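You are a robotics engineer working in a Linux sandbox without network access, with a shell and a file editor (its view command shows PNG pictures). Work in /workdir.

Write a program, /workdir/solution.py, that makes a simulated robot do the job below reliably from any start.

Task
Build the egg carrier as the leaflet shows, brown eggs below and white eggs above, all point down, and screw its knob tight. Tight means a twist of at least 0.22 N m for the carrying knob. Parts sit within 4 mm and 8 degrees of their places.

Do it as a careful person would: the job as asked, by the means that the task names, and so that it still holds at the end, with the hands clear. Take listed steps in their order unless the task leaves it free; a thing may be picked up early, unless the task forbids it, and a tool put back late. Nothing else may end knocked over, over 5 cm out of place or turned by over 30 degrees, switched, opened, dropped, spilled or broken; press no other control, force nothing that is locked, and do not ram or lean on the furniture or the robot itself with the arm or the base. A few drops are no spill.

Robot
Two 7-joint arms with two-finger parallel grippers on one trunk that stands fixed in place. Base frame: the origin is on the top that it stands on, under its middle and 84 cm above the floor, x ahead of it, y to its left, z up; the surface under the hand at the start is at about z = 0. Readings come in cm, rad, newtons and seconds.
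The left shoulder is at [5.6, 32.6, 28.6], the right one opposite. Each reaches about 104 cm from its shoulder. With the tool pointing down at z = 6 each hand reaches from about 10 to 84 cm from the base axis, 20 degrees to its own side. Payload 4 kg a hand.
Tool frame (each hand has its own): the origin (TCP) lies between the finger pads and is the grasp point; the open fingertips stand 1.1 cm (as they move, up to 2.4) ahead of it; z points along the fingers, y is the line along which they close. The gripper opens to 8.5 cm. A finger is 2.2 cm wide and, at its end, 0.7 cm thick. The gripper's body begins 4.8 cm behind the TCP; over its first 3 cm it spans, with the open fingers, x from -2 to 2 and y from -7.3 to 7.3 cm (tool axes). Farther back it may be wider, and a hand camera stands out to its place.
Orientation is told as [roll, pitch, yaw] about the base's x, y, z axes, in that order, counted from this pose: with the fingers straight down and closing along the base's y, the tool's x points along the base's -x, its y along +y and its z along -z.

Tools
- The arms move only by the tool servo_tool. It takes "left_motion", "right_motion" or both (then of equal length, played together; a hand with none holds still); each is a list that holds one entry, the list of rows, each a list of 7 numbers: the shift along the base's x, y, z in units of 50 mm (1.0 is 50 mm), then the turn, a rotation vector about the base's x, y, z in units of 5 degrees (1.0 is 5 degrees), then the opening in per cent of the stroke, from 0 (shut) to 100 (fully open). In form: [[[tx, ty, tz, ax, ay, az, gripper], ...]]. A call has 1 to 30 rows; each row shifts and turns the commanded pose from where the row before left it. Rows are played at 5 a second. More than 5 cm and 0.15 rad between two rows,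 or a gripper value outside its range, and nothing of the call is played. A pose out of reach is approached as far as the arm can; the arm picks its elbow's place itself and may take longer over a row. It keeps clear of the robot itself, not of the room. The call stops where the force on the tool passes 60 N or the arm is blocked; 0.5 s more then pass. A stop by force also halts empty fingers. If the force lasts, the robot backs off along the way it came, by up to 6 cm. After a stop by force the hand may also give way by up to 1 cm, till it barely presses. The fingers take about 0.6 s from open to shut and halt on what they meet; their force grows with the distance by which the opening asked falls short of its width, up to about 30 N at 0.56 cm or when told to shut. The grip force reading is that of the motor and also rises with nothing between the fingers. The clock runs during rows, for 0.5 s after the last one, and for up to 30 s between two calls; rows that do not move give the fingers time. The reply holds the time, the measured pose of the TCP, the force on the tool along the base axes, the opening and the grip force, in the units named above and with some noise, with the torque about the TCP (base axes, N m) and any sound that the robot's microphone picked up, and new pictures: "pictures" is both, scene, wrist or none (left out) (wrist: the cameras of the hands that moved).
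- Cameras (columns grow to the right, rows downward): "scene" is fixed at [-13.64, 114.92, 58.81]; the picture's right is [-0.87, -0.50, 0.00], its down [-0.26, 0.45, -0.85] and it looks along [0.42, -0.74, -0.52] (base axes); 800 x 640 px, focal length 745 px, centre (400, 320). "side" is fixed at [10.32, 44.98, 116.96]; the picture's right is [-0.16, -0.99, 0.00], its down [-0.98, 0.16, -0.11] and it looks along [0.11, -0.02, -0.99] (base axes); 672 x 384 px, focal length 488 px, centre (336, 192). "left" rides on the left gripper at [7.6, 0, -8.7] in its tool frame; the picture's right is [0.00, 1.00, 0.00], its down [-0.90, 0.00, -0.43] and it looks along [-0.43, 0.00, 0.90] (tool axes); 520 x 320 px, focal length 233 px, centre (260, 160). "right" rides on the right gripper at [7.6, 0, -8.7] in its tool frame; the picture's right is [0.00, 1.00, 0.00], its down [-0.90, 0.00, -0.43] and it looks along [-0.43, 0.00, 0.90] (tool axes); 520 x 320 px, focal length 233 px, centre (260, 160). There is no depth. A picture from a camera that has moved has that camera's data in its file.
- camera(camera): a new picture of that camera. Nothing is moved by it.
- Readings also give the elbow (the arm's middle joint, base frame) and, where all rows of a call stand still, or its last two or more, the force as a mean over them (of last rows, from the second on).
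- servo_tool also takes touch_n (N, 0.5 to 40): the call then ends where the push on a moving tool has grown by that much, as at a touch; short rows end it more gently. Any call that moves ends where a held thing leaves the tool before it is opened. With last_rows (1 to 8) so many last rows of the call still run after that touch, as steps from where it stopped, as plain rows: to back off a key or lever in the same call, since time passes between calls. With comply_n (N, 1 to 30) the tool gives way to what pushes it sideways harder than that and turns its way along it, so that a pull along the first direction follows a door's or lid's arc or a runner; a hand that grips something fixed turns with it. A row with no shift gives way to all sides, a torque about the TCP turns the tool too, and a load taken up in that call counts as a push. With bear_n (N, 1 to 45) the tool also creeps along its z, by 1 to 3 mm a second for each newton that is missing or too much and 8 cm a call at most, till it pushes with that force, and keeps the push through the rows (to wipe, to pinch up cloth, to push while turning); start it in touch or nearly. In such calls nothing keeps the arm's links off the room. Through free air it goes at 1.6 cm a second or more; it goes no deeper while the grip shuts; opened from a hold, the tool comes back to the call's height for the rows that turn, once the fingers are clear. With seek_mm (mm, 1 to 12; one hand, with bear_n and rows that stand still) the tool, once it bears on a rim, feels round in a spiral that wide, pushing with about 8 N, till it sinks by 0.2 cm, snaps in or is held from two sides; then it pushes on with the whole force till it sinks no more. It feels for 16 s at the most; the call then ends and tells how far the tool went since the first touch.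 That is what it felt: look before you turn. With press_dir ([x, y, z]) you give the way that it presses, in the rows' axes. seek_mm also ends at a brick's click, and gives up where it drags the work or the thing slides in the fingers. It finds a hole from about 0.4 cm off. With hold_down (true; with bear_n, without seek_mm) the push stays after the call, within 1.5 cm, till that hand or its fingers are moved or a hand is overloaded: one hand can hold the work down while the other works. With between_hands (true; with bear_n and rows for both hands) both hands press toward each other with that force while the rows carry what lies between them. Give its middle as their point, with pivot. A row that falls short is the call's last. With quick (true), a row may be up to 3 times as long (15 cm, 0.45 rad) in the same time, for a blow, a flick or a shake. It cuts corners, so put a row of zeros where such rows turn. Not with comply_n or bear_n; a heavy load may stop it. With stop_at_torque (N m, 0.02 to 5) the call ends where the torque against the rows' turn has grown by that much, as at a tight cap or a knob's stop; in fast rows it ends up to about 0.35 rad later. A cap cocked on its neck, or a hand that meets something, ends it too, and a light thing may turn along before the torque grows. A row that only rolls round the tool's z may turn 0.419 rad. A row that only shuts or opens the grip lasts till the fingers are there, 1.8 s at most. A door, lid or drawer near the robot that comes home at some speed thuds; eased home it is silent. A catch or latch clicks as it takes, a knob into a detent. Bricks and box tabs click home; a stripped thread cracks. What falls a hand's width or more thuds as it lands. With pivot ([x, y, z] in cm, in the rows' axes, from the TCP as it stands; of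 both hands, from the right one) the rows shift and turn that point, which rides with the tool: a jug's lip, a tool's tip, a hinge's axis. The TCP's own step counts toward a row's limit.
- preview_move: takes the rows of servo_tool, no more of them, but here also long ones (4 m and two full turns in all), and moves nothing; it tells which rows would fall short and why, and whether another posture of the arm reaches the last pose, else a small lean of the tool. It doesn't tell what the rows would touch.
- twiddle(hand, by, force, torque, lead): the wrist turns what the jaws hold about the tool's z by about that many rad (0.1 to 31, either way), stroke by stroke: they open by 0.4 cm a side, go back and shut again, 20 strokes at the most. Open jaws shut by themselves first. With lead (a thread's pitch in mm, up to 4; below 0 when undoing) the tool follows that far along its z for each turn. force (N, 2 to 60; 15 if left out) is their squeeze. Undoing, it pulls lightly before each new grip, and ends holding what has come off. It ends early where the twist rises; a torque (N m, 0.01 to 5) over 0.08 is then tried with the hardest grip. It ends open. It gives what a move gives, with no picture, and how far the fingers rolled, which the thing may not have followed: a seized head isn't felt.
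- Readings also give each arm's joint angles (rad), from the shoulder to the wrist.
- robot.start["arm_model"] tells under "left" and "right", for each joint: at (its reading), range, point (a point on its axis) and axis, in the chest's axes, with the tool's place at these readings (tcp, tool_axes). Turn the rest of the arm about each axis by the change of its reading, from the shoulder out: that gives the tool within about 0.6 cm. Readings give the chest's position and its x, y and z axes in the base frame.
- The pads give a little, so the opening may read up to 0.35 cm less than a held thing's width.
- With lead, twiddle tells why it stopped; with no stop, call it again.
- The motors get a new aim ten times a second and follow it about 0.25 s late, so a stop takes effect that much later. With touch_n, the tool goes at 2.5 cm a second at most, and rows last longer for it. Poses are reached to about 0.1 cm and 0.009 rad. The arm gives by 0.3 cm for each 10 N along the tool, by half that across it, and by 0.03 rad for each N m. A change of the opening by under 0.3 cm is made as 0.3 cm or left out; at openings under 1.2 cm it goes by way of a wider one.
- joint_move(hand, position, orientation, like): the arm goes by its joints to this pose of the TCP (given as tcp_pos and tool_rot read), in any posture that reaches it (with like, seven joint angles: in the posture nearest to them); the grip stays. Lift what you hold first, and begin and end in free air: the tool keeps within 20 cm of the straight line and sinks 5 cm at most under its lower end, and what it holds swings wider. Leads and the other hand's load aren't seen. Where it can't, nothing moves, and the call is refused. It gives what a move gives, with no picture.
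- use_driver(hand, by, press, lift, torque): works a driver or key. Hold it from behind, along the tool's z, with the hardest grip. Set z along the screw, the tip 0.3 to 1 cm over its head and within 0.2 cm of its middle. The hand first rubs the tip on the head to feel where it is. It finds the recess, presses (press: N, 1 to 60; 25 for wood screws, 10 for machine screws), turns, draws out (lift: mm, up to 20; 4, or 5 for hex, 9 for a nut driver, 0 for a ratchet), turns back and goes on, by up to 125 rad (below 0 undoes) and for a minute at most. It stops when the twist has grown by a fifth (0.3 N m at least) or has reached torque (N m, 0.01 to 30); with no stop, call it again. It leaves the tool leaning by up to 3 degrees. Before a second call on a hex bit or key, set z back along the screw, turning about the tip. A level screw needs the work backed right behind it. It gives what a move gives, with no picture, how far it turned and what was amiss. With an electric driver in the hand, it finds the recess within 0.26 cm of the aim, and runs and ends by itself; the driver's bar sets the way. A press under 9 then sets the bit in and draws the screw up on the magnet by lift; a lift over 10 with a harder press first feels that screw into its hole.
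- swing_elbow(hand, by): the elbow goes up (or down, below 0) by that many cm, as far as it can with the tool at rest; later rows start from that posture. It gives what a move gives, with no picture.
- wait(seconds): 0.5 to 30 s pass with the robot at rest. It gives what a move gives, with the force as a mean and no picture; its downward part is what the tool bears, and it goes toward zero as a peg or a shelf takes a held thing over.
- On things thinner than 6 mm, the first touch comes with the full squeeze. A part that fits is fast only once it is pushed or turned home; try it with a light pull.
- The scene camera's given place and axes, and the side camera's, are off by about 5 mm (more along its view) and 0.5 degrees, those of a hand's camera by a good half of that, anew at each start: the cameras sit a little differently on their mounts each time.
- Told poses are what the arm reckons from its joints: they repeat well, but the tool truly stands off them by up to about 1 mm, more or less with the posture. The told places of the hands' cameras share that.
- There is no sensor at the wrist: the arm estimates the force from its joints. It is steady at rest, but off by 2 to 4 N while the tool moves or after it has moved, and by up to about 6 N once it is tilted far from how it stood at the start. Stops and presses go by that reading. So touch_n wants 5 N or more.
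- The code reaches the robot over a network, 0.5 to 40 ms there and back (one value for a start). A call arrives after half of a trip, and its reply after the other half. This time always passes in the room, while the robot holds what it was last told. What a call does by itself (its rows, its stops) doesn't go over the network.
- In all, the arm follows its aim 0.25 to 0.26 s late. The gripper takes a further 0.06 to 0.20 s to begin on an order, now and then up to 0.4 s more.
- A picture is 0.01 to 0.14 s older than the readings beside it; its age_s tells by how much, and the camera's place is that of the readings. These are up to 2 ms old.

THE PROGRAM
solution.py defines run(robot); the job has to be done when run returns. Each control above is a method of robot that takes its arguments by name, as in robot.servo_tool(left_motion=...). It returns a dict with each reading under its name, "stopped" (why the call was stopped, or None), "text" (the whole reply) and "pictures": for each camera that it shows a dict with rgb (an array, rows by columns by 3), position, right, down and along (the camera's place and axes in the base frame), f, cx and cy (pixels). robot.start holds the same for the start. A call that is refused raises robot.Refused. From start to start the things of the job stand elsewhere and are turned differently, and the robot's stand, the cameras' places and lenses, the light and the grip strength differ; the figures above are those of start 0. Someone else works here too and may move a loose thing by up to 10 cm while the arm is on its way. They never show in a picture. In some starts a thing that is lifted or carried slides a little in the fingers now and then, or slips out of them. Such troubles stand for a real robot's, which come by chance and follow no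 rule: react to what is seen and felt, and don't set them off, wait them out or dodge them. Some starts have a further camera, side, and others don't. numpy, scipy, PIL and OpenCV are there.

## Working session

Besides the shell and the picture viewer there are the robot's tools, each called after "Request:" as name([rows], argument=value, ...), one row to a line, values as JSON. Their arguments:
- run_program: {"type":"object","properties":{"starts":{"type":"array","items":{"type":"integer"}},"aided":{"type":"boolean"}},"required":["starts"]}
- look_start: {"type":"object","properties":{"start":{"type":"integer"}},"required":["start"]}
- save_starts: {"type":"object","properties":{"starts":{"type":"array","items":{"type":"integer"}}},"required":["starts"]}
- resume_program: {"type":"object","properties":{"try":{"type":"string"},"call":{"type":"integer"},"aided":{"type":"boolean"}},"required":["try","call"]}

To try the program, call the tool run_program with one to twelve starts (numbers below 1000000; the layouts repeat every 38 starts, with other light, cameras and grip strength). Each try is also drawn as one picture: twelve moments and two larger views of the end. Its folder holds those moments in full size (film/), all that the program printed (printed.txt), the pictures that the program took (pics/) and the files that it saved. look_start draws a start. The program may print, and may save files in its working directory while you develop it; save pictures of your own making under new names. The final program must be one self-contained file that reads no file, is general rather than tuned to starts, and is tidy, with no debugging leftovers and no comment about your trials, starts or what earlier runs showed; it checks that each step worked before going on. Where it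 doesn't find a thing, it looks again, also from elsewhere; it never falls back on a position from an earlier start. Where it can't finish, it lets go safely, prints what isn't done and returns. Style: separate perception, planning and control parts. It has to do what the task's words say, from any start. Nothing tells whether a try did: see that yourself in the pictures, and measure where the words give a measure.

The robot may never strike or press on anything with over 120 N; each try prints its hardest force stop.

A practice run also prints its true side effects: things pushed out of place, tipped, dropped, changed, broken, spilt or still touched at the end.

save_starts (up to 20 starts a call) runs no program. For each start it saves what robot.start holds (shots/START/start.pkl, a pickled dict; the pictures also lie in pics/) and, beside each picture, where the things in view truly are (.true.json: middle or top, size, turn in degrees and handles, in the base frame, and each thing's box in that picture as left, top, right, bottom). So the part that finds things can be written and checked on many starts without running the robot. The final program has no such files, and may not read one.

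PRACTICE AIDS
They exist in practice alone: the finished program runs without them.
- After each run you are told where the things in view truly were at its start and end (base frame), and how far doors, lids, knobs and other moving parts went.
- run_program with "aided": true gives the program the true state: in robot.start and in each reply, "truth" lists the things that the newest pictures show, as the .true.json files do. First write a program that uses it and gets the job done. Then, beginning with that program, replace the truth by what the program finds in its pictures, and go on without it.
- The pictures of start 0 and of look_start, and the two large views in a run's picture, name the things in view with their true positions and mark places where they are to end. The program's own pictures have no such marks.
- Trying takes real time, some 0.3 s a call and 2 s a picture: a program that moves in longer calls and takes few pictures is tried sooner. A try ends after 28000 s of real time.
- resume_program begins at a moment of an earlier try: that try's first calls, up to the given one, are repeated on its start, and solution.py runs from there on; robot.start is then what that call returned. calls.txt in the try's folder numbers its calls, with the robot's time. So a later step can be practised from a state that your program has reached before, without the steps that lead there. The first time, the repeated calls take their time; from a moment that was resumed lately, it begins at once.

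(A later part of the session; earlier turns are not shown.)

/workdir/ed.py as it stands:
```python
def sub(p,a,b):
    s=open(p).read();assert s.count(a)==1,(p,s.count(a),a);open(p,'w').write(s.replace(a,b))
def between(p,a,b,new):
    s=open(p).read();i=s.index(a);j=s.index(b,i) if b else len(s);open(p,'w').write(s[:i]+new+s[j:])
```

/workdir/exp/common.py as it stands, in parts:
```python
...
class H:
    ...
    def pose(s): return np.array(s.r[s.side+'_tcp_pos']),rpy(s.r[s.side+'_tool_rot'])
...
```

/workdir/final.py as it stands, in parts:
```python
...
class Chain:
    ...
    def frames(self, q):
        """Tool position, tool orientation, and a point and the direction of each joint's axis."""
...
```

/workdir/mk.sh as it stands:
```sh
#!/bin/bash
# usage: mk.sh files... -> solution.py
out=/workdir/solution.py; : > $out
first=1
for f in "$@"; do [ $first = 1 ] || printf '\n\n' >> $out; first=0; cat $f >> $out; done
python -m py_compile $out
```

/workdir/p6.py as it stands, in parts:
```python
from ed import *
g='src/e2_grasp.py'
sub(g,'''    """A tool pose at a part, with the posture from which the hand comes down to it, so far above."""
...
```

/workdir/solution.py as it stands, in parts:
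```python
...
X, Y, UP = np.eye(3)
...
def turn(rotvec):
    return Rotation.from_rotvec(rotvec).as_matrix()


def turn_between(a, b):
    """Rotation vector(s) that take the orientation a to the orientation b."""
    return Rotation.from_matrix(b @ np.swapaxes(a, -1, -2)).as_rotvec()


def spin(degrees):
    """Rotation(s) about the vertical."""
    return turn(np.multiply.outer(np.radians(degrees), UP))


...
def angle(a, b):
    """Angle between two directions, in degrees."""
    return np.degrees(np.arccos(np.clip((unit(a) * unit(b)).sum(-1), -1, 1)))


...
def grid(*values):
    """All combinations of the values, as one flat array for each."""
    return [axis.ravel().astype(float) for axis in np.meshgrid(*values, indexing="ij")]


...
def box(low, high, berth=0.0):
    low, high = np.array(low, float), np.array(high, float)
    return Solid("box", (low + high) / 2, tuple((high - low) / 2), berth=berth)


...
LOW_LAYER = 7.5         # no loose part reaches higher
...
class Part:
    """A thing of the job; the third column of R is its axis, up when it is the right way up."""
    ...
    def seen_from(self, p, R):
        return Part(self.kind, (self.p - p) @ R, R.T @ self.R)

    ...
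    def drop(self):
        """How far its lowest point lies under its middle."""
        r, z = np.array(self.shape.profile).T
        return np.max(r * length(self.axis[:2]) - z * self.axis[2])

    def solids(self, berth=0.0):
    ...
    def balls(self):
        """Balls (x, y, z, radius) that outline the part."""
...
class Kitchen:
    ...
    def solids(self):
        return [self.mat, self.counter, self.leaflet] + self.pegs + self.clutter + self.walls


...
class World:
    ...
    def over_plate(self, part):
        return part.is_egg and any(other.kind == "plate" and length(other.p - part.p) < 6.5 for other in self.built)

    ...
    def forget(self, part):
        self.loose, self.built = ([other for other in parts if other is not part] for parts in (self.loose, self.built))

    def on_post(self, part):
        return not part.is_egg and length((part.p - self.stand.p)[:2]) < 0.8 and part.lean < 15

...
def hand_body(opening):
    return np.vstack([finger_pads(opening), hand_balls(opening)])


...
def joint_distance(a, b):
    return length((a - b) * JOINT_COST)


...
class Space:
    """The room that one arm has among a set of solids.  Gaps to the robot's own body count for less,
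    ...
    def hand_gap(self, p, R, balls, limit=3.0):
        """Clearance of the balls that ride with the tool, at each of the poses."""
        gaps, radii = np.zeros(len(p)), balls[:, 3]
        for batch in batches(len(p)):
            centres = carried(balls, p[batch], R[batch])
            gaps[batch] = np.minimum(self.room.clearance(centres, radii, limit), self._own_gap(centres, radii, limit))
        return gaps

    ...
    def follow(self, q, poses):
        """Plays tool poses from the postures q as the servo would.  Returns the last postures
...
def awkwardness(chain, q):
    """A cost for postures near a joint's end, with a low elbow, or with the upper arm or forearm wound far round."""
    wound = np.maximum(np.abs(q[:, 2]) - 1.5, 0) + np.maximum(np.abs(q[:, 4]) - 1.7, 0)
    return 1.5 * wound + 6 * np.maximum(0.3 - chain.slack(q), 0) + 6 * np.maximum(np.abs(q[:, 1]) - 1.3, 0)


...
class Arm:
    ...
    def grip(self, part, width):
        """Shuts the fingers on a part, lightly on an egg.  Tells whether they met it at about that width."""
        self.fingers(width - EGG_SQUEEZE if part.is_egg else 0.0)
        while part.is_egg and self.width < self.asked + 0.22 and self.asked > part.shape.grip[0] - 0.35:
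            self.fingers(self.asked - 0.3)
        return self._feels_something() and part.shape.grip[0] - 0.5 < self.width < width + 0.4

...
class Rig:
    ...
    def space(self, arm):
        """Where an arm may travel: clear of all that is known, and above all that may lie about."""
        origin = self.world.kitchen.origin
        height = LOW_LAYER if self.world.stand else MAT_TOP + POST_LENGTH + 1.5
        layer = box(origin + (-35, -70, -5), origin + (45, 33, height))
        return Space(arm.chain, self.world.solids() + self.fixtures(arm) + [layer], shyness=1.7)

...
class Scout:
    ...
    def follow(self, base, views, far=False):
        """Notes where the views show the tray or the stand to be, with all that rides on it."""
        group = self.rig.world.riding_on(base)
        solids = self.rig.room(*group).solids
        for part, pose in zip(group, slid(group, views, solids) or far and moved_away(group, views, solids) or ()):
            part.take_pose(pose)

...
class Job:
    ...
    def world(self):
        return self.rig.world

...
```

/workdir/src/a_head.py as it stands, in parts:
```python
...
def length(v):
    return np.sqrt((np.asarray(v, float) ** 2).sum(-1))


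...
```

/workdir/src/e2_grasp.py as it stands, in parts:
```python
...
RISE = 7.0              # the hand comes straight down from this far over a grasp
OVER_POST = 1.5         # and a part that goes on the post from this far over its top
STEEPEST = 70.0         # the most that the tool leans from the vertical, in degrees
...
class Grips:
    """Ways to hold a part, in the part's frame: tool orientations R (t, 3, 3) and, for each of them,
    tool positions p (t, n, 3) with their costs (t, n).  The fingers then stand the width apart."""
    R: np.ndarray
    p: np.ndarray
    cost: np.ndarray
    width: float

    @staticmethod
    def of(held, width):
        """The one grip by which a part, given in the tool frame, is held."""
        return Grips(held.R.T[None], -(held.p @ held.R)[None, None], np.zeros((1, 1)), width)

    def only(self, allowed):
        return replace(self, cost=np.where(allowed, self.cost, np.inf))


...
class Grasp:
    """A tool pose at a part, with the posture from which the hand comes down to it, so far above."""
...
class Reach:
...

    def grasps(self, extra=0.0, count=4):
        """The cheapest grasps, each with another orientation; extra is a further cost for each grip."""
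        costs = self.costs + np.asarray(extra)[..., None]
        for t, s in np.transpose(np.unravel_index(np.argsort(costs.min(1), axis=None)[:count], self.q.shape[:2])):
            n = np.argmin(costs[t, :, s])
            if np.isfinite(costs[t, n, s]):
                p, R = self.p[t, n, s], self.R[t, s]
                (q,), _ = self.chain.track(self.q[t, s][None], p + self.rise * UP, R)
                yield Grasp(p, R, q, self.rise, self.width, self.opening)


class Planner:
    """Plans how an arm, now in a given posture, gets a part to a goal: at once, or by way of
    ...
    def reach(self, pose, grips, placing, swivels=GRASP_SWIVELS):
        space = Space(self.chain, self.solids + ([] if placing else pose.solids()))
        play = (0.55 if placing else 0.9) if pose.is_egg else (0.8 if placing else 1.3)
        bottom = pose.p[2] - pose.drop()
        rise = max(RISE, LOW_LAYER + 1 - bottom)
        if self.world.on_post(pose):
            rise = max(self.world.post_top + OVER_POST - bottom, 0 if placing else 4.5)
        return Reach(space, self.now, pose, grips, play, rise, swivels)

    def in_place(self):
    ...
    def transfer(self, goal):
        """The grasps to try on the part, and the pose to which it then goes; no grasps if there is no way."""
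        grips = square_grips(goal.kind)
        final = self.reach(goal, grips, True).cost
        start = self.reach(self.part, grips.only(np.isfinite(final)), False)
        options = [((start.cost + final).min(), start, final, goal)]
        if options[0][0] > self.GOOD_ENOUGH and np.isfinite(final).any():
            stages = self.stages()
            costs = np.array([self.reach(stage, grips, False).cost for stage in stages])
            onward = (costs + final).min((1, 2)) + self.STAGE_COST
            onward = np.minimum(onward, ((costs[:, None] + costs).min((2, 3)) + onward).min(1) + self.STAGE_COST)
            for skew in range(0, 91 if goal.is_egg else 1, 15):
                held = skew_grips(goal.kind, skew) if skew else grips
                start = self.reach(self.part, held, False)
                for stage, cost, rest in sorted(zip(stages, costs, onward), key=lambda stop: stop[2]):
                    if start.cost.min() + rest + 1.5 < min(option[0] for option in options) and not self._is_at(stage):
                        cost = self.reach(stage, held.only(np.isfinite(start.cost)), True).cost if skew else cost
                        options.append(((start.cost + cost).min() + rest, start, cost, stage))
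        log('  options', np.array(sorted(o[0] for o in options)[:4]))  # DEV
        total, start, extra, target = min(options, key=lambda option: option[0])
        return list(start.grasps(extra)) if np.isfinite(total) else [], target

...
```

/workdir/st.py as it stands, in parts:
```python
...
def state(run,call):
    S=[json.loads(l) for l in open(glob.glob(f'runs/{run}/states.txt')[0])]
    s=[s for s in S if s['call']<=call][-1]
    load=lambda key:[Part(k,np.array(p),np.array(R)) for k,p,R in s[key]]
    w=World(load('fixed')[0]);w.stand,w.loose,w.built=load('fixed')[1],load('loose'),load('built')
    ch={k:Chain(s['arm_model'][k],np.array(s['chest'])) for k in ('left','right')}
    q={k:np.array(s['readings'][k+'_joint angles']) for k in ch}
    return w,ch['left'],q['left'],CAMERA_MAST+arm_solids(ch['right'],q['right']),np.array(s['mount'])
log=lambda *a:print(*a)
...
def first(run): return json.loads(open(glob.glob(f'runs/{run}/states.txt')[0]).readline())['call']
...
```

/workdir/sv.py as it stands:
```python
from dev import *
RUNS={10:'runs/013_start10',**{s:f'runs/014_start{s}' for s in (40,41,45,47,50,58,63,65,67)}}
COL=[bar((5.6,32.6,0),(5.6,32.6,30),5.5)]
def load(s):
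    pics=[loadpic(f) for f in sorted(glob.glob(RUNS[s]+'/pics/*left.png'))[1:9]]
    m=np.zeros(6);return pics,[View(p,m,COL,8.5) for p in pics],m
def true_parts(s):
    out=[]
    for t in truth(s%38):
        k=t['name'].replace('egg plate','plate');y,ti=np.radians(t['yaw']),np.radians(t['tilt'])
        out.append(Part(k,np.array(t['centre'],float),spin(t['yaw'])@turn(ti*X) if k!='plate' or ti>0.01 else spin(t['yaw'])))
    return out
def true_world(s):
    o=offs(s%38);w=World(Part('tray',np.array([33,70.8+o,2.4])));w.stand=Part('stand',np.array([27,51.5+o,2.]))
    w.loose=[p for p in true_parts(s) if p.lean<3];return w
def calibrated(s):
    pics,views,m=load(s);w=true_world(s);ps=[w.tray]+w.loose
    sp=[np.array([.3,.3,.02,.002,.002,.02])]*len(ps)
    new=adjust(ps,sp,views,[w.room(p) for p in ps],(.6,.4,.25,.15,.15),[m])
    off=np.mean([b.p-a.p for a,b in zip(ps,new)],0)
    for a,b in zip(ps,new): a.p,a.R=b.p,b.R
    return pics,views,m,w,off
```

```bash
cd /workdir && cat > t88.py <<'EOF'
from st import *
# heights of carried eggs along the ways really taken
for run in sys.argv[1:]:
    w,ch,q,fx,m=state(run,first(run))
    M=[json.loads(l) for l in open(f'runs/{run}/moves.txt')];grp=[]
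    for m in M:
        if m['held'] and 'egg' in m['held']:
            if not grp or m['call']!=grp[-1][-1]['call']+1: grp.append([])
            grp[-1].append(m)
    print(run)
    for g in grp:
        P=np.vstack([ch.frames(np.linspace(m['a'],m['got'],5))[0] for m in g]);r=length((P-w.stand.p)[:,:2])
        print(' ',g[0]['held'][:5],len(g),f"{sum(m['dt'] for m in g):.1f}s",'len',length(np.diff(P,axis=0)).sum().round(),' '.join(f'{a:.0f}@{b:.0f}' for a,b in list(zip(P[:,2],r))[::3]+[(P[-1,2],r[-1])]))
EOF
python t88.py 031_start366 031_start367 031_start373 031_start376
```

```text
031_start366
  brown 4 6.9s len 31.0 13@14 17@18 17@17 16@12 16@11 17@11 15@7 15@5
  brown 2 2.8s len 12.0 13@14 16@10 16@8 15@5 15@5
  brown 2 3.0s len 15.0 13@20 14@18 15@14 15@5 15@5
  brown 5 9.5s len 41.0 13@20 16@13 18@11 20@11 19@11 18@10 16@9 16@8 15@5 15@5
  brown 5 9.0s len 24.0 13@25 15@25 15@23 15@19 15@17 15@14 15@10 15@8 15@5 15@5
  brown 7 14.4s len 44.0 13@25 15@23 15@21 17@17 18@15 20@13 22@13 22@12 19@10 17@9 16@8 15@6 15@5
  white 6 10.9s len 40.0 13@16 18@12 19@11 19@14 19@15 20@16 23@16 24@14 23@9 22@6 21@5
  white 3 5.3s len 17.0 13@20 15@17 16@15 18@11 20@8 21@5
  white 1 1.8s len 19.0 14@21 20@9 21@5
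  white 1 2.8s len 10.0 13@24 20@20 21@18
  white 7 12.5s len 43.0 13@27 15@25 16@23 18@18 19@14 20@11 22@8 23@7 24@7 23@8 22@8 21@6 21@5
  white 5 10.0s len 34.0 13@29 15@27 16@25 16@20 17@16 18@13 20@9 21@8 21@5 21@5
031_start367
  brown 4 7.1s len 38.0 13@20 19@19 21@17 20@11 19@11 19@14 15@7 15@5
  brown 9 18.6s len 21.0 13@14 15@15 15@15 17@16 17@15 16@14 16@13 16@12 16@10 16@10 15@9 15@8 15@7 15@6 15@6 15@5
  brown 2 3.0s len 15.0 13@20 15@15 16@11 15@5 15@5
  brown 5 9.5s len 45.0 13@20 23@13 25@9 23@6 22@6 21@7 19@9 17@9 15@5 15@5
  brown 5 10.1s len 24.0 14@25 15@25 15@23 15@19 15@17 15@14 15@10 15@8 15@5 15@5
  brown 9 16.5s len 43.0 14@26 16@21 18@19 20@15 22@13 23@10 24@8 24@6 25@6 24@6 23@6 22@6 20@6 18@6 17@6 15@5
  white 4 7.3s len 31.0 14@16 16@12 18@10 21@8 23@8 25@9 22@5 21@5
  white 8 16.8s len 139.0 13@20 17@25 20@30 25@37 30@42 34@47 42@54 42@54 33@47 28@41 24@34 20@22 20@15 21@5 21@5
  white 1 1.8s len 19.0 13@21 20@9 21@6
  white 1 2.3s len 11.0 13@24 20@26 22@27
  white 6 11.8s len 46.0 13@27 16@27 18@24 20@17 21@13 23@9 24@6 23@7 22@7 22@6 21@5
  white 5 9.8s len 36.0 13@29 16@28 17@26 17@21 17@17 18@14 20@10 21@8 21@5 21@5
031_start373
  brown 2 3.3s len 12.0 13@14 15@12 15@10 15@5 15@5
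  brown 8 16.2s len 30.0 13@14 15@12 16@12 18@10 19@9 20@8 21@7 22@6 23@5 22@5 22@6 22@7 20@7 15@5 15@5
  brown 4 7.3s len 17.0 13@19 16@19 16@18 16@15 16@12 15@10 15@7 15@5
  brown 5 8.4s len 56.0 13@20 20@23 22@22 20@16 19@13 17@14 16@10 15@8 15@5 15@5
  brown 4 7.5s len 32.0 14@25 15@24 15@22 16@18 17@16 18@14 16@6 15@5
  brown 5 9.3s len 24.0 13@25 15@24 15@22 15@18 15@16 15@14 15@10 15@8 15@5 15@5
  white 6 11.5s len 62.0 13@17 17@10 19@10 20@14 22@10 24@7 27@1 28@4 24@14 22@9 21@5
  white 5 8.7s len 45.0 13@16 19@11 22@8 24@8 25@10 24@13 23@10 22@8 21@5 21@5
  white 3 5.5s len 29.0 13@21 17@17 19@15 22@14 22@9 21@5
  white 6 11.1s len 33.0 13@24 16@23 17@21 19@18 20@15 21@13 21@10 22@9 22@9 21@7 21@5
  white 4 7.4s len 66.0 13@27 20@20 25@19 32@22 29@18 26@14 22@7 21@5
  white 4 6.7s len 26.0 13@29 15@26 15@24 17@19 18@15 19@12 21@7 21@5
031_start376
  brown 2 2.8s len 11.0 13@14 14@13 14@10 15@5 15@5
  brown 9 16.4s len 39.0 13@14 17@15 20@15 23@14 24@13 25@12 26@9 26@8 26@6 25@6 24@7 21@7 19@7 16@6 16@6 15@6
  brown 11 19.8s len 41.0 13@20 16@19 18@18 20@16 22@14 23@12 25@9 25@7 26@4 26@3 26@3 25@4 24@4 22@5 21@6 19@7 17@7 16@7 15@5 15@5
  brown 2 2.9s len 17.0 13@20 14@18 15@14 15@6 15@6
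  brown 3 5.4s len 21.0 14@25 15@23 15@20 15@13 15@8 15@5
  brown 5 7.6s len 53.0 14@25 24@21 28@17 30@8 27@5 23@8 18@6 16@6 15@5 15@5
  white 2 2.7s len 24.0 13@16 21@7 22@8 21@5 21@5
  white 12 23.2s len 87.0 13@20 17@20 18@19 19@18 20@17 21@16 22@15 23@15 25@14 26@13 27@12 24@10 23@14 22@22 22@20 22@17 23@12 25@10 29@10 25@8 21@6
  white 11 20.8s len 51.0 13@22 18@20 20@19 23@16 25@14 26@13 26@9 26@8 24@7 23@8 22@9 22@8 22@7 23@6 24@6 24@7 22@6 22@6 21@5 21@5
  white 2 2.8s len 23.0 13@25 16@22 19@17 21@6 21@6
  white 4 8.6s len 57.0 14@27 18@31 21@33 25@36 24@28 23@20 22@8 21@5
  white 6 10.3s len 49.0 13@29 17@22 17@19 19@16 22@13 24@9 28@3 28@4 25@5 23@6 21@6
```

```bash
cd /workdir && rm -rf src_bak9 && cp -r src src_bak9 && cp solution.py sol_031.py && cat > e1.py <<'EOF'
from ed import *
G='src/e2_grasp.py'
sub(G,'''OVER_POST = 1.5 ''','''EGG_LEVEL = 7.8         # an egg is carried with its underside this high: just over all that may lie about
OVER_POST = 1.5 ''')
sub(G,'''    width: float
    opening: float

    def following''','''    width: float
    opening: float
    cost: float = 0.0

    def following''')
sub(G,'''    def grasps(self, extra=0.0, count=4):
        """The cheapest grasps, each with another orientation; extra is a further cost for each grip."""
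        costs = self.costs + np.asarray(extra)[..., None]
''','''    def costs_from(self, start, weight):
        """The cost of each grip for each twin of an earlier reach, with the way from there weighed in."""
        way = weight * joint_distance(start.q[:, :, None], self.q[:, None])
        return (self.costs[:, :, None] + way[:, None]).min(3)

    def grasps(self, extra=0.0, count=4):
        """The cheapest grasps, each with another orientation; extra is a further cost for each grip and twin."""
        costs = self.costs + extra
''')
sub(G,'''                yield Grasp(p, R, q, self.rise, self.width, self.opening)
''','''                yield Grasp(p, R, q, self.rise, self.width, self.opening, costs[t, n, s])


def plan_carry(space, now, balls, grasps, underside):
    """A short, low way for a held egg, so that a fall does it the least harm: level, while the hand turns,
    then up, and across to over one of the grasps, at which the egg's underside is at the given height.
    Returns the tool poses at the way's corners and the grasp; None if there is no room for such a way."""
    (p,), (R,), _, _ = space.chain.frames(now)
    options = grid(range(len(grasps)), np.arange(0, 360, 30), (0, 6.5, 9, 13), (0, 0.8))
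    number, heading, across, higher = (values[(options[2] > 0) | (options[1] == 0)] for values in options)
    chosen = [grasps[int(k)] for k in number]
    seat, last = np.array([grasp.p for grasp in chosen]), np.array([grasp.R for grasp in chosen])
    end = seat + grasps[0].rise * UP
    top = end + across[:, None] * (spin(heading) @ X)
    foot = top - np.maximum(underside + grasps[0].rise - EGG_LEVEL - higher, 0)[:, None] * UP
    start, twist = p + higher[:, None] * UP, turn_between(R, last)
    cost = [grasp.cost for grasp in chosen] + 0.03 * length(foot - p) + 0.1 * across + 0.3 * length(twist) + higher / 2
    wanted = np.minimum(space.hand_gap(end, last, balls), min(space.gap(now[None], balls)[0], 1.0)) - 0.1
    free = np.flatnonzero(np.minimum(space.hand_gap(foot, last, balls), space.hand_gap(top, last, balls)) > wanted)
    for k in np.array_split(free[np.argsort(cost[free])][:600], 8):
        level = [(start[k] + t * (foot - start)[k], turn(t * twist[k]) @ R) for t in np.linspace(0, 1, 21)]
        onward = [(a[k] + t * (b - a)[k], last[k]) for a, b in ((foot, top), (top, end)) for t in np.linspace(0.2, 1, 5)]
        room = np.min([space.hand_gap(*pose, balls, 1.0) for pose in level + onward], 0)
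        if (room > wanted[k]).any():
            q, gap, slack = space.follow(np.tile(now, (len(k), 1)), level + onward + [(seat[k], last[k])])
            fine = (room > wanted[k]) & (gap > 1.5) & (slack > 0.1)
            if fine.any():
                best = k[np.argmin(np.where(fine, cost[k] + awkwardness(space.chain, q), np.inf))]
                corners = [(point[best], last[best]) for point in (foot, top, end)]
                return [(start[best], R)] + corners, chosen[best]
    return None
''')
sub(G,'''        rise = max(RISE, LOW_LAYER + 1 - bottom)
        if self.world.on_post(pose):
''','''        rise = max(RISE, LOW_LAYER + 1 - bottom)
        if pose.is_egg and not self.world.over_plate(pose):
            rise = EGG_LEVEL - bottom
        elif self.world.on_post(pose):
''')
sub(G,'''        final = self.reach(goal, grips, True).cost
        start = self.reach(self.part, grips.only(np.isfinite(final)), False)
        options = [((start.cost + final).min(), start, final, goal)]
''','''        end = self.reach(goal, grips, True)
        start, final = self.reach(self.part, grips.only(np.isfinite(end.cost)), False), end.cost
        options = [((start.cost + final).min(), start, end.costs_from(start, 0.6 * goal.is_egg), goal)]
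''')
sub(G,'options.append(((start.cost + cost).min() + rest, start, cost, stage))','options.append(((start.cost + cost).min() + rest, start, cost[..., None], stage))')
EOF
python e1.py && ./mk.sh src/*.py && cat > t89.py <<'EOF'
from st import *
import time
G=Planner.transfer.__globals__;best=[]
G['log']=lambda *a:None
tot=[]
for run in sys.argv[1:]:
    S=[json.loads(l) for l in open(f'runs/{run}/states.txt')];L=open(f'runs/{run}/log.txt').read();print(run)
    for s in S:
        w,ch,q,fx,m=state(run,s['call'])
        mm=re.search(r'\[%d p\d+ [^\]]*\] == PLACE (\D+) \[(.*?)\].*?take (\D+) \[(.*?)\]'%s['call'],L,re.S)
        if not mm or 'egg' not in mm[1]: continue
        goal=Part(mm[1],np.array(mm[2].split(),float));at=np.array(mm[4].split(),float)
        c=[p for p in w.loose if p.kind==goal.kind]
        if not c: continue
        part=min(c,key=lambda p:length(p.p-at))
        gs,t=Planner(w,ch,q,fx,part).transfer(goal)
        if not gs: print('  none');continue
        g=gs[0];w.forget(part);held=part.seen_from(g.p,g.R);t0=time.process_time()
        reach=Planner(w,ch,g.q,fx,t).reach(t,Grips.of(held,g.width),True)
        grasps=list(reach.grasps(count=72))[::2]
        o=w.kitchen.origin;sp=Space(ch,w.solids()+fx+[box(o+(-35,-70,-5),o+(45,33,LOW_LAYER-0.8))],1.7)
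        r=plan_carry(sp,g.q,np.vstack([hand_body(g.width),held.balls()]),grasps,t.p[2]-t.drop())
        dt=time.process_time()-t0;tot.append(bool(r))
        txt='FALLBACK'
        if r:
            c,gr=r;txt=f'up {c[0][0][2]-g.p[2]-g.rise:.1f} low {length(c[1][0]-c[0][0]):.0f} turn {np.degrees(length(turn_between(c[0][1],c[1][1]))):.0f} climb {length(c[2][0]-c[1][0]):.1f} across {length(c[3][0]-c[2][0]):.1f} cost+{gr.cost-grasps[0].cost:.1f}'
        print(f'  {part.kind[:5]} {part.p.round()} lean {part.lean:.0f} -> {t.p.round()} tool {angle(g.R[:,2],-UP):.0f} jd {joint_distance(g.q,grasps[0].q):.1f} n {len(grasps)} {dt:.1f}s',txt,flush=True)
print(sum(tot),len(tot))
EOF
export OMP_NUM_THREADS=1 OPENBLAS_NUM_THREADS=1; (python t89.py 031_start366 031_start369 031_start373 > o1.txt 2>&1 &) ; python t89.py 031_start376 031_start371 031_start374 > o2.txt 2>&1; sleep 5; cat o1.txt o2.txt
```

```text
031_start366
  brown [24. 65.  5.] lean 0 -> [22. 49.  6.] tool 38 jd 0.3 n 7 0.3s up -0.0 low 15 turn 60 climb 2.5 across 0.0 cost+0.1
  brown [30. 65.  5.] lean 0 -> [32. 54.  6.] tool 7 jd 0.2 n 6 0.3s up -0.0 low 11 turn 25 climb 2.5 across 0.0 cost+0.0
  brown [24. 71.  5.] lean 0 -> [27. 57.  6.] tool 8 jd 0.4 n 14 0.5s up -0.0 low 14 turn 5 climb 2.5 across 0.0 cost+0.0
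  brown [30. 71.  5.] lean 0 -> [27. 46.  6.] tool 8 jd 0.8 n 9 1.1s FALLBACK
  brown [24. 77.  5.] lean 0 -> [22. 54.  6.] tool 15 jd 0.5 n 7 0.3s up -0.0 low 23 turn 75 climb 2.5 across 0.0 cost+0.0
  brown [30. 77.  5.] lean 0 -> [32. 49.  6.] tool 8 jd 0.7 n 4 0.4s FALLBACK
  white [32. 37.  4.] lean 0 -> [22. 49. 13.] tool 38 jd 1.7 n 7 0.6s up -0.0 low 10 turn 20 climb 8.9 across 9.0 cost+2.8
  white [42. 65.  5.] lean 0 -> [32. 54. 13.] tool 22 jd 0.5 n 4 0.2s up 0.0 low 10 turn 75 climb 8.9 across 9.0 cost+0.0
  white [36. 71.  5.] lean 0 -> [27. 57. 13.] tool 15 jd 0.5 n 20 0.7s up -0.0 low 12 turn 0 climb 8.9 across 6.5 cost+0.0
  white [42. 71.  5.] lean 0 -> [27. 46. 13.] tool 22 jd 0.9 n 3 0.3s FALLBACK
  white [36. 77.  5.] lean 0 -> [27. 46. 13.] tool 8 jd 1.6 n 24 1.8s FALLBACK
  white [42. 77.  5.] lean 0 -> [22. 54. 13.] tool 23 jd 0.7 n 9 0.4s up -0.0 low 24 turn 105 climb 8.9 across 9.0 cost+0.0
031_start369
  brown [24. 71.  5.] lean 0 -> [22. 49.  6.] tool 37 jd 0.9 n 6 0.2s up 0.0 low 22 turn 15 climb 2.5 across 0.0 cost+0.3
  brown [30. 77.  5.] lean 0 -> [32. 54.  6.] tool 23 jd 0.5 n 4 0.2s up -0.0 low 22 turn 80 climb 2.5 across 0.0 cost+0.0
  brown [24. 77.  5.] lean 0 -> [27. 57.  6.] tool 8 jd 0.5 n 14 0.5s up -0.0 low 20 turn 55 climb 2.5 across 0.0 cost+0.0
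  brown [12. 58.  2.] lean 87 -> [27. 46.  6.] tool 35 jd 2.4 n 6 1.0s FALLBACK
  brown [13. 70.  2.] lean 95 -> [22. 54.  6.] tool 28 jd 2.1 n 7 0.9s FALLBACK
  brown [ 7. 81.  2.] lean 117 -> [24. 77.  5.] tool 57 jd 1.9 n 11 0.3s up 0.8 low 15 turn 127 climb 0.0 across 0.0 cost+0.0
  brown [24. 77.  5.] lean 0 -> [32. 49.  6.] tool 8 jd 0.7 n 4 0.4s FALLBACK
  white [36. 65.  5.] lean 0 -> [22. 49. 13.] tool 15 jd 0.7 n 18 1.1s up 0.0 low 21 turn 55 climb 8.9 across 13.0 cost+4.4
  white [42. 65.  5.] lean 0 -> [32. 54. 13.] tool 23 jd 0.5 n 4 0.2s up -0.0 low 10 turn 80 climb 8.9 across 9.0 cost+0.0
  white [36. 71.  5.] lean 0 -> [27. 57. 13.] tool 15 jd 0.5 n 21 0.7s up 0.0 low 12 turn 0 climb 8.9 across 6.5 cost+0.0
  white [42. 71.  5.] lean 0 -> [27. 46. 13.] tool 23 jd 0.9 n 3 0.3s FALLBACK
  white [36. 77.  5.] lean 0 -> [22. 54. 13.] tool 15 jd 0.8 n 14 0.6s up -0.0 low 19 turn 105 climb 8.9 across 9.0 cost+0.0
  white [42. 77.  5.] lean 0 -> [32. 49. 13.] tool 15 jd 1.5 n 12 1.3s FALLBACK
031_start373
  brown [24. 85.  5.] lean 0 -> [22. 74.  6.] tool 8 jd 0.4 n 17 0.6s up -0.0 low 11 turn 35 climb 2.5 across 0.0 cost+0.0
  brown [30. 85.  5.] lean 0 -> [32. 69.  6.] tool 0 jd 0.7 n 16 0.6s up -0.0 low 10 turn 35 climb 2.5 across 6.5 cost+0.0
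  brown [24. 91.  5.] lean 0 -> [27. 77.  6.] tool 7 jd 0.5 n 14 0.6s up 0.0 low 14 turn 75 climb 2.5 across 0.0 cost+0.0
  brown [30. 91.  5.] lean 0 -> [27. 66.  6.] tool 7 jd 0.9 n 14 0.5s up -0.0 low 23 turn 0 climb 2.5 across 13.0 cost+0.0
  brown [24. 97.  5.] lean 0 -> [22. 69.  6.] tool 15 jd 0.7 n 13 0.5s up 0.0 low 23 turn 90 climb 2.5 across 6.5 cost+0.0
  brown [30. 97.  5.] lean 0 -> [32. 74.  6.] tool 15 jd 0.6 n 4 0.2s up 0.0 low 22 turn 105 climb 2.5 across 0.0 cost+0.0
  white [36. 57.  4.] lean 0 -> [27. 77. 13.] tool 8 jd 0.5 n 28 2.3s FALLBACK
  white [36. 85.  5.] lean 0 -> [27. 66. 13.] tool 15 jd 0.8 n 23 2.7s up -0.0 low 12 turn 80 climb 8.9 across 13.0 cost+8.0
  white [36. 91.  5.] lean 0 -> [22. 74. 13.] tool 15 jd 0.8 n 24 0.9s up -0.0 low 16 turn 30 climb 8.9 across 9.0 cost+0.0
  white [42. 91.  5.] lean 0 -> [32. 69. 13.] tool 23 jd 0.9 n 3 0.2s FALLBACK
  white [36. 97.  5.] lean 0 -> [22. 69. 13.] tool 15 jd 1.0 n 22 0.9s up -0.0 low 20 turn 75 climb 8.9 across 13.0 cost+0.0
  white [42. 97.  5.] lean 0 -> [32. 74. 13.] tool 22 jd 0.6 n 4 0.2s up -0.0 low 16 turn 85 climb 8.9 across 9.0 cost+0.0
26 37
031_start376
  brown [24. 45.  5.] lean 0 -> [22. 34.  6.] tool 38 jd 0.7 n 5 0.3s up 0.0 low 11 turn 25 climb 2.5 across 0.0 cost+0.7
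  brown [30. 45.  5.] lean 0 -> [32. 29.  6.] tool 30 jd 2.0 n 5 0.9s FALLBACK
  brown [24. 51.  5.] lean 0 -> [22. 29.  6.] tool 38 jd 2.0 n 6 0.6s FALLBACK
  brown [30. 51.  5.] lean 0 -> [32. 34.  6.] tool 37 jd 0.4 n 5 0.3s up -0.0 low 17 turn 15 climb 2.5 across 0.0 cost+0.0
  brown [30. 57.  5.] lean 0 -> [27. 37.  6.] tool 7 jd 0.7 n 5 0.8s FALLBACK
  brown [24. 57.  5.] lean 0 -> [27. 26.  6.] tool 7 jd 2.1 n 5 0.5s FALLBACK
  white [36. 45.  5.] lean 0 -> [22. 34. 13.] tool 30 jd 0.5 n 5 0.2s up 0.0 low 14 turn 35 climb 8.9 across 9.0 cost+0.0
  white [42. 45.  5.] lean 0 -> [32. 29. 13.] tool 23 jd 1.3 n 4 0.3s FALLBACK
  white [36. 51.  5.] lean 0 -> [22. 29. 13.] tool 37 jd 1.8 n 7 0.5s FALLBACK
  white [42. 51.  5.] lean 0 -> [32. 34. 13.] tool 30 jd 0.6 n 4 0.2s up -0.0 low 13 turn 25 climb 8.9 across 9.0 cost+0.0
  white [36. 57.  5.] lean 0 -> [27. 37. 13.] tool 8 jd 0.9 n 20 0.8s up 0.0 low 15 turn 140 climb 8.9 across 9.0 cost+0.0
  white [42. 57.  5.] lean 0 -> [27. 26. 13.] tool 15 jd 1.4 n 8 0.8s FALLBACK
031_start371
  brown [29. 18.  4.] lean 0 -> [22. 34.  6.] tool 38 jd 1.6 n 5 0.8s FALLBACK
  brown [24. 45.  5.] lean 0 -> [32. 29.  6.] tool 22 jd 1.4 n 5 1.0s FALLBACK
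  brown [30. 51.  5.] lean 0 -> [27. 37.  6.] tool 30 jd 0.4 n 4 0.2s up -0.0 low 14 turn 15 climb 2.5 across 0.0 cost+0.0
  brown [24. 51.  5.] lean 0 -> [27. 26.  6.] tool 45 jd 2.1 n 7 1.3s FALLBACK
  brown [24. 51.  5.] lean 0 -> [27. 26.  6.] tool 45 jd 2.1 n 7 1.3s FALLBACK
  brown [30. 57.  5.] lean 0 -> [22. 29.  6.] tool 30 jd 1.6 n 1 0.2s FALLBACK
  brown [35.  7.  4.] lean 105 -> [32. 13.  4.] tool 22 jd 0.6 n 3 0.2s up -0.0 low 7 turn 25 climb 0.0 across 0.0 cost+0.0
  brown [24. 57.  5.] lean 0 -> [32. 34.  6.] tool 15 jd 1.1 n 4 0.3s up 0.8 low 24 turn 40 climb 1.7 across 0.0 cost+0.0
  white [36. 45.  5.] lean 0 -> [22. 34. 13.] tool 30 jd 0.5 n 5 0.2s up -0.0 low 13 turn 35 climb 8.9 across 9.0 cost+0.0
  white [41. 45.  5.] lean 0 -> [32. 29. 13.] tool 23 jd 1.3 n 4 0.3s FALLBACK
  white [41. 51.  5.] lean 0 -> [22. 29. 13.] tool 30 jd 1.3 n 6 0.6s FALLBACK
  white [35. 57.  5.] lean 0 -> [32. 34. 13.] tool 30 jd 0.5 n 4 0.2s up -0.0 low 14 turn 64 climb 8.9 across 9.0 cost+0.0
  white [41. 57.  5.] lean 0 -> [27. 37. 13.] tool 15 jd 0.6 n 8 0.9s FALLBACK
  white [57. 54.  2.] lean 116 -> [ 24. -19.   4.] tool 40 jd 2.3 n 11 1.5s FALLBACK
  white [ 24. -15.   4.] lean 109 -> [27. 26. 13.] tool 41 jd 1.0 n 8 0.3s FALLBACK
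031_start374
  brown [25. 29.  4.] lean 0 -> [22. 39.  6.] tool 53 jd 0.3 n 8 0.3s up -0.0 low 10 turn 0 climb 2.5 across 0.0 cost+0.0
  brown [30. 55.  5.] lean 0 -> [32. 44.  6.] tool 15 jd 0.5 n 4 0.3s up 0.0 low 11 turn 40 climb 2.5 across 0.0 cost+0.0
  brown [24. 55.  5.] lean 0 -> [27. 47.  6.] tool 22 jd 0.4 n 8 0.4s up -0.0 low 8 turn 15 climb 2.5 across 0.0 cost+0.0
  brown [30. 61.  5.] lean 0 -> [27. 36.  6.] tool 8 jd 1.1 n 6 0.8s FALLBACK
  brown [24. 67.  5.] lean 0 -> [22. 44.  6.] tool 15 jd 0.5 n 4 0.3s up 0.0 low 23 turn 80 climb 2.5 across 0.0 cost+2.6
  brown [30. 67.  5.] lean 0 -> [32. 39.  6.] tool 8 jd 1.0 n 4 0.4s FALLBACK
  white [41. 29.  4.] lean 0 -> [22. 39. 13.] tool 45 jd 0.5 n 6 0.2s up -0.0 low 18 turn 40 climb 8.9 across 9.0 cost+0.0
  white [36. 55.  5.] lean 0 -> [32. 44. 13.] tool 15 jd 0.4 n 15 0.6s up -0.0 low 5 turn 35 climb 8.9 across 9.0 cost+0.0
  white [36. 61.  5.] lean 0 -> [27. 47. 13.] tool 15 jd 0.5 n 19 0.7s up 0.0 low 12 turn 20 climb 8.9 across 6.5 cost+0.0
  white [42. 55.  5.] lean 0 -> [27. 36. 13.] tool 23 jd 1.3 n 3 0.3s FALLBACK
  white [36. 67.  5.] lean 0 -> [22. 44. 13.] tool 15 jd 0.9 n 10 0.4s up -0.0 low 19 turn 105 climb 8.9 across 9.0 cost+0.0
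  white [42. 67.  5.] lean 0 -> [32. 39. 13.] tool 23 jd 1.0 n 3 0.3s FALLBACK
18 39
```

```bash
cd /workdir && ls && wc -l src/*.py && diff -r src src_bak9 | head -200
```

```text
__pycache__
base_x.py
col_t.py
dev.py
drift.npy
e1.py
ed.py
eggs.py
eggs2.py
exp
final.py
jm.npy
kin_t.py
lint.py
log.txt
meas.py
meas1.py
meas2.py
mk.sh
mv.py
near.py
o1.txt
o2.txt
odd.sh
ov_t.py
p1.py
p2.py
p3.py
p4.py
p5.py
p6.py
p7.py
pics
room2.py
room3.py
room_t.py
rs.py
runs
shots
sol_031.py
solution.py
src
src_bak1
src_bak2
src_bak3
src_bak4
src_bak5
src_bak6
src_bak7
src_bak8
src_bak9
st.py
start0
sv.py
t1.py
t10.py
t11.py
t12.py
t13.py
t14.py
t15.py
t16.py
t17.py
t18.py
t19.py
t2.py
t20.py
t21.py
t22.py
t23.py
t24.py
t25.py
t26.py
t27.py
t28.py
t29.py
t3.py
t30.pkl
t30.py
t31.npy
t31.py
t32.py
t33.py
t34.py
t35.py
t36.pkl
t36.py
t37.pkl
t37.py
t38.py
t39.py
t4.py
t40.py
t41.py
t42.py
t43.py
t44.py
t45.py
t46.py
t47.py
t48.py
t49.py
t5.py
t50.py
t51.py
t52.pkl
t52.py
t53.py
t54.py
t55.py
t56.py
t57.py
t58.py
t59.py
t6.py
t60.pkl
t60.py
t61.py
t62.py
t63.py
t64.py
t65.py
t66.py
t67.py
t68.py
t69.py
t7.py
t70.py
t71.py
t72.py
t73.py
t8.py
t80.py
t81.py
t82.py
t83.py
t84.py
t85.py
t86.py
t87.py
t88.py
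t89.py
t9.py
tl.py
tools_truth.py
view
    74 src/a_head.py
    28 src/a_log.py
   349 src/b_parts.py
   182 src/c_robot.py
   314 src/d1_outline.py
   193 src/d2_find.py
   138 src/d3_track.py
   212 src/e1_space.py
   302 src/e2_grasp.py
   159 src/f_arm.py
   255 src/g_rig.py
   217 src/h_hand.py
   186 src/i_job.py
  2609 total
diff -r src/e2_grasp.py src_bak9/e2_grasp.py
6d5
< EGG_LEVEL = 7.8         # an egg is carried with its underside this high: just over all that may lie about
78d76
<     cost: float = 0.0
148,152d145
<     def costs_from(self, start, weight):
<         """The cost of each grip for each twin of an earlier reach, with the way from there weighed in."""
<         way = weight * joint_distance(start.q[:, :, None], self.q[:, None])
<         return (self.costs[:, :, None] + way[:, None]).min(3)
< 
154,155c147,148
<         """The cheapest grasps, each with another orientation; extra is a further cost for each grip and twin."""
<         costs = self.costs + extra
---
>         """The cheapest grasps, each with another orientation; extra is a further cost for each grip."""
>         costs = self.costs + np.asarray(extra)[..., None]
161,191c154
<                 yield Grasp(p, R, q, self.rise, self.width, self.opening, costs[t, n, s])
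< 
< 
< def plan_carry(space, now, balls, grasps, underside):
<     """A short, low way for a held egg, so that a fall does it the least harm: level, while the hand turns,
<     then up, and across to over one of the grasps, at which the egg's underside is at the given height.
<     Returns the tool poses at the way's corners and the grasp; None if there is no room for such a way."""
<     (p,), (R,), _, _ = space.chain.frames(now)
<     options = grid(range(len(grasps)), np.arange(0, 360, 30), (0, 6.5, 9, 13), (0, 0.8))
<     number, heading, across, higher = (values[(options[2] > 0) | (options[1] == 0)] for values in options)
<     chosen = [grasps[int(k)] for k in number]
<     seat, last = np.array([grasp.p for grasp in chosen]), np.array([grasp.R for grasp in chosen])
<     end = seat + grasps[0].rise * UP
<     top = end + across[:, None] * (spin(heading) @ X)
<     foot = top - np.maximum(underside + grasps[0].rise - EGG_LEVEL - higher, 0)[:, None] * UP
<     start, twist = p + higher[:, None] * UP, turn_between(R, last)
<     cost = [grasp.cost for grasp in chosen] + 0.03 * length(foot - p) + 0.1 * across + 0.3 * length(twist) + higher / 2
<     wanted = np.minimum(space.hand_gap(end, last, balls), min(space.gap(now[None], balls)[0], 1.0)) - 0.1
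<     free = np.flatnonzero(np.minimum(space.hand_gap(foot, last, balls), space.hand_gap(top, last, balls)) > wanted)
<     for k in np.array_split(free[np.argsort(cost[free])][:600], 8):
<         level = [(start[k] + t * (foot - start)[k], turn(t * twist[k]) @ R) for t in np.linspace(0, 1, 21)]
<         onward = [(a[k] + t * (b - a)[k], last[k]) for a, b in ((foot, top), (top, end)) for t in np.linspace(0.2, 1, 5)]
<         room = np.min([space.hand_gap(*pose, balls, 1.0) for pose in level + onward], 0)
<         if (room > wanted[k]).any():
<             q, gap, slack = space.follow(np.tile(now, (len(k), 1)), level + onward + [(seat[k], last[k])])
<             fine = (room > wanted[k]) & (gap > 1.5) & (slack > 0.1)
<             if fine.any():
<                 best = k[np.argmin(np.where(fine, cost[k] + awkwardness(space.chain, q), np.inf))]
<                 corners = [(point[best], last[best]) for point in (foot, top, end)]
<                 return [(start[best], R)] + corners, chosen[best]
<     return None
---
>                 yield Grasp(p, R, q, self.rise, self.width, self.opening)
209,211c172
<         if pose.is_egg and not self.world.over_plate(pose):
<             rise = EGG_LEVEL - bottom
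<         elif self.world.on_post(pose):
---
>         if self.world.on_post(pose):
235,237c196,198
<         end = self.reach(goal, grips, True)
<         start, final = self.reach(self.part, grips.only(np.isfinite(end.cost)), False), end.cost
<         options = [((start.cost + final).min(), start, end.costs_from(start, 0.6 * goal.is_egg), goal)]
---
>         final = self.reach(goal, grips, True).cost
>         start = self.reach(self.part, grips.only(np.isfinite(final)), False)
>         options = [((start.cost + final).min(), start, final, goal)]
249c210
<                         options.append(((start.cost + cost).min() + rest, start, cost[..., None], stage))
---
>                         options.append(((start.cost + cost).min() + rest, start, cost, stage))
```

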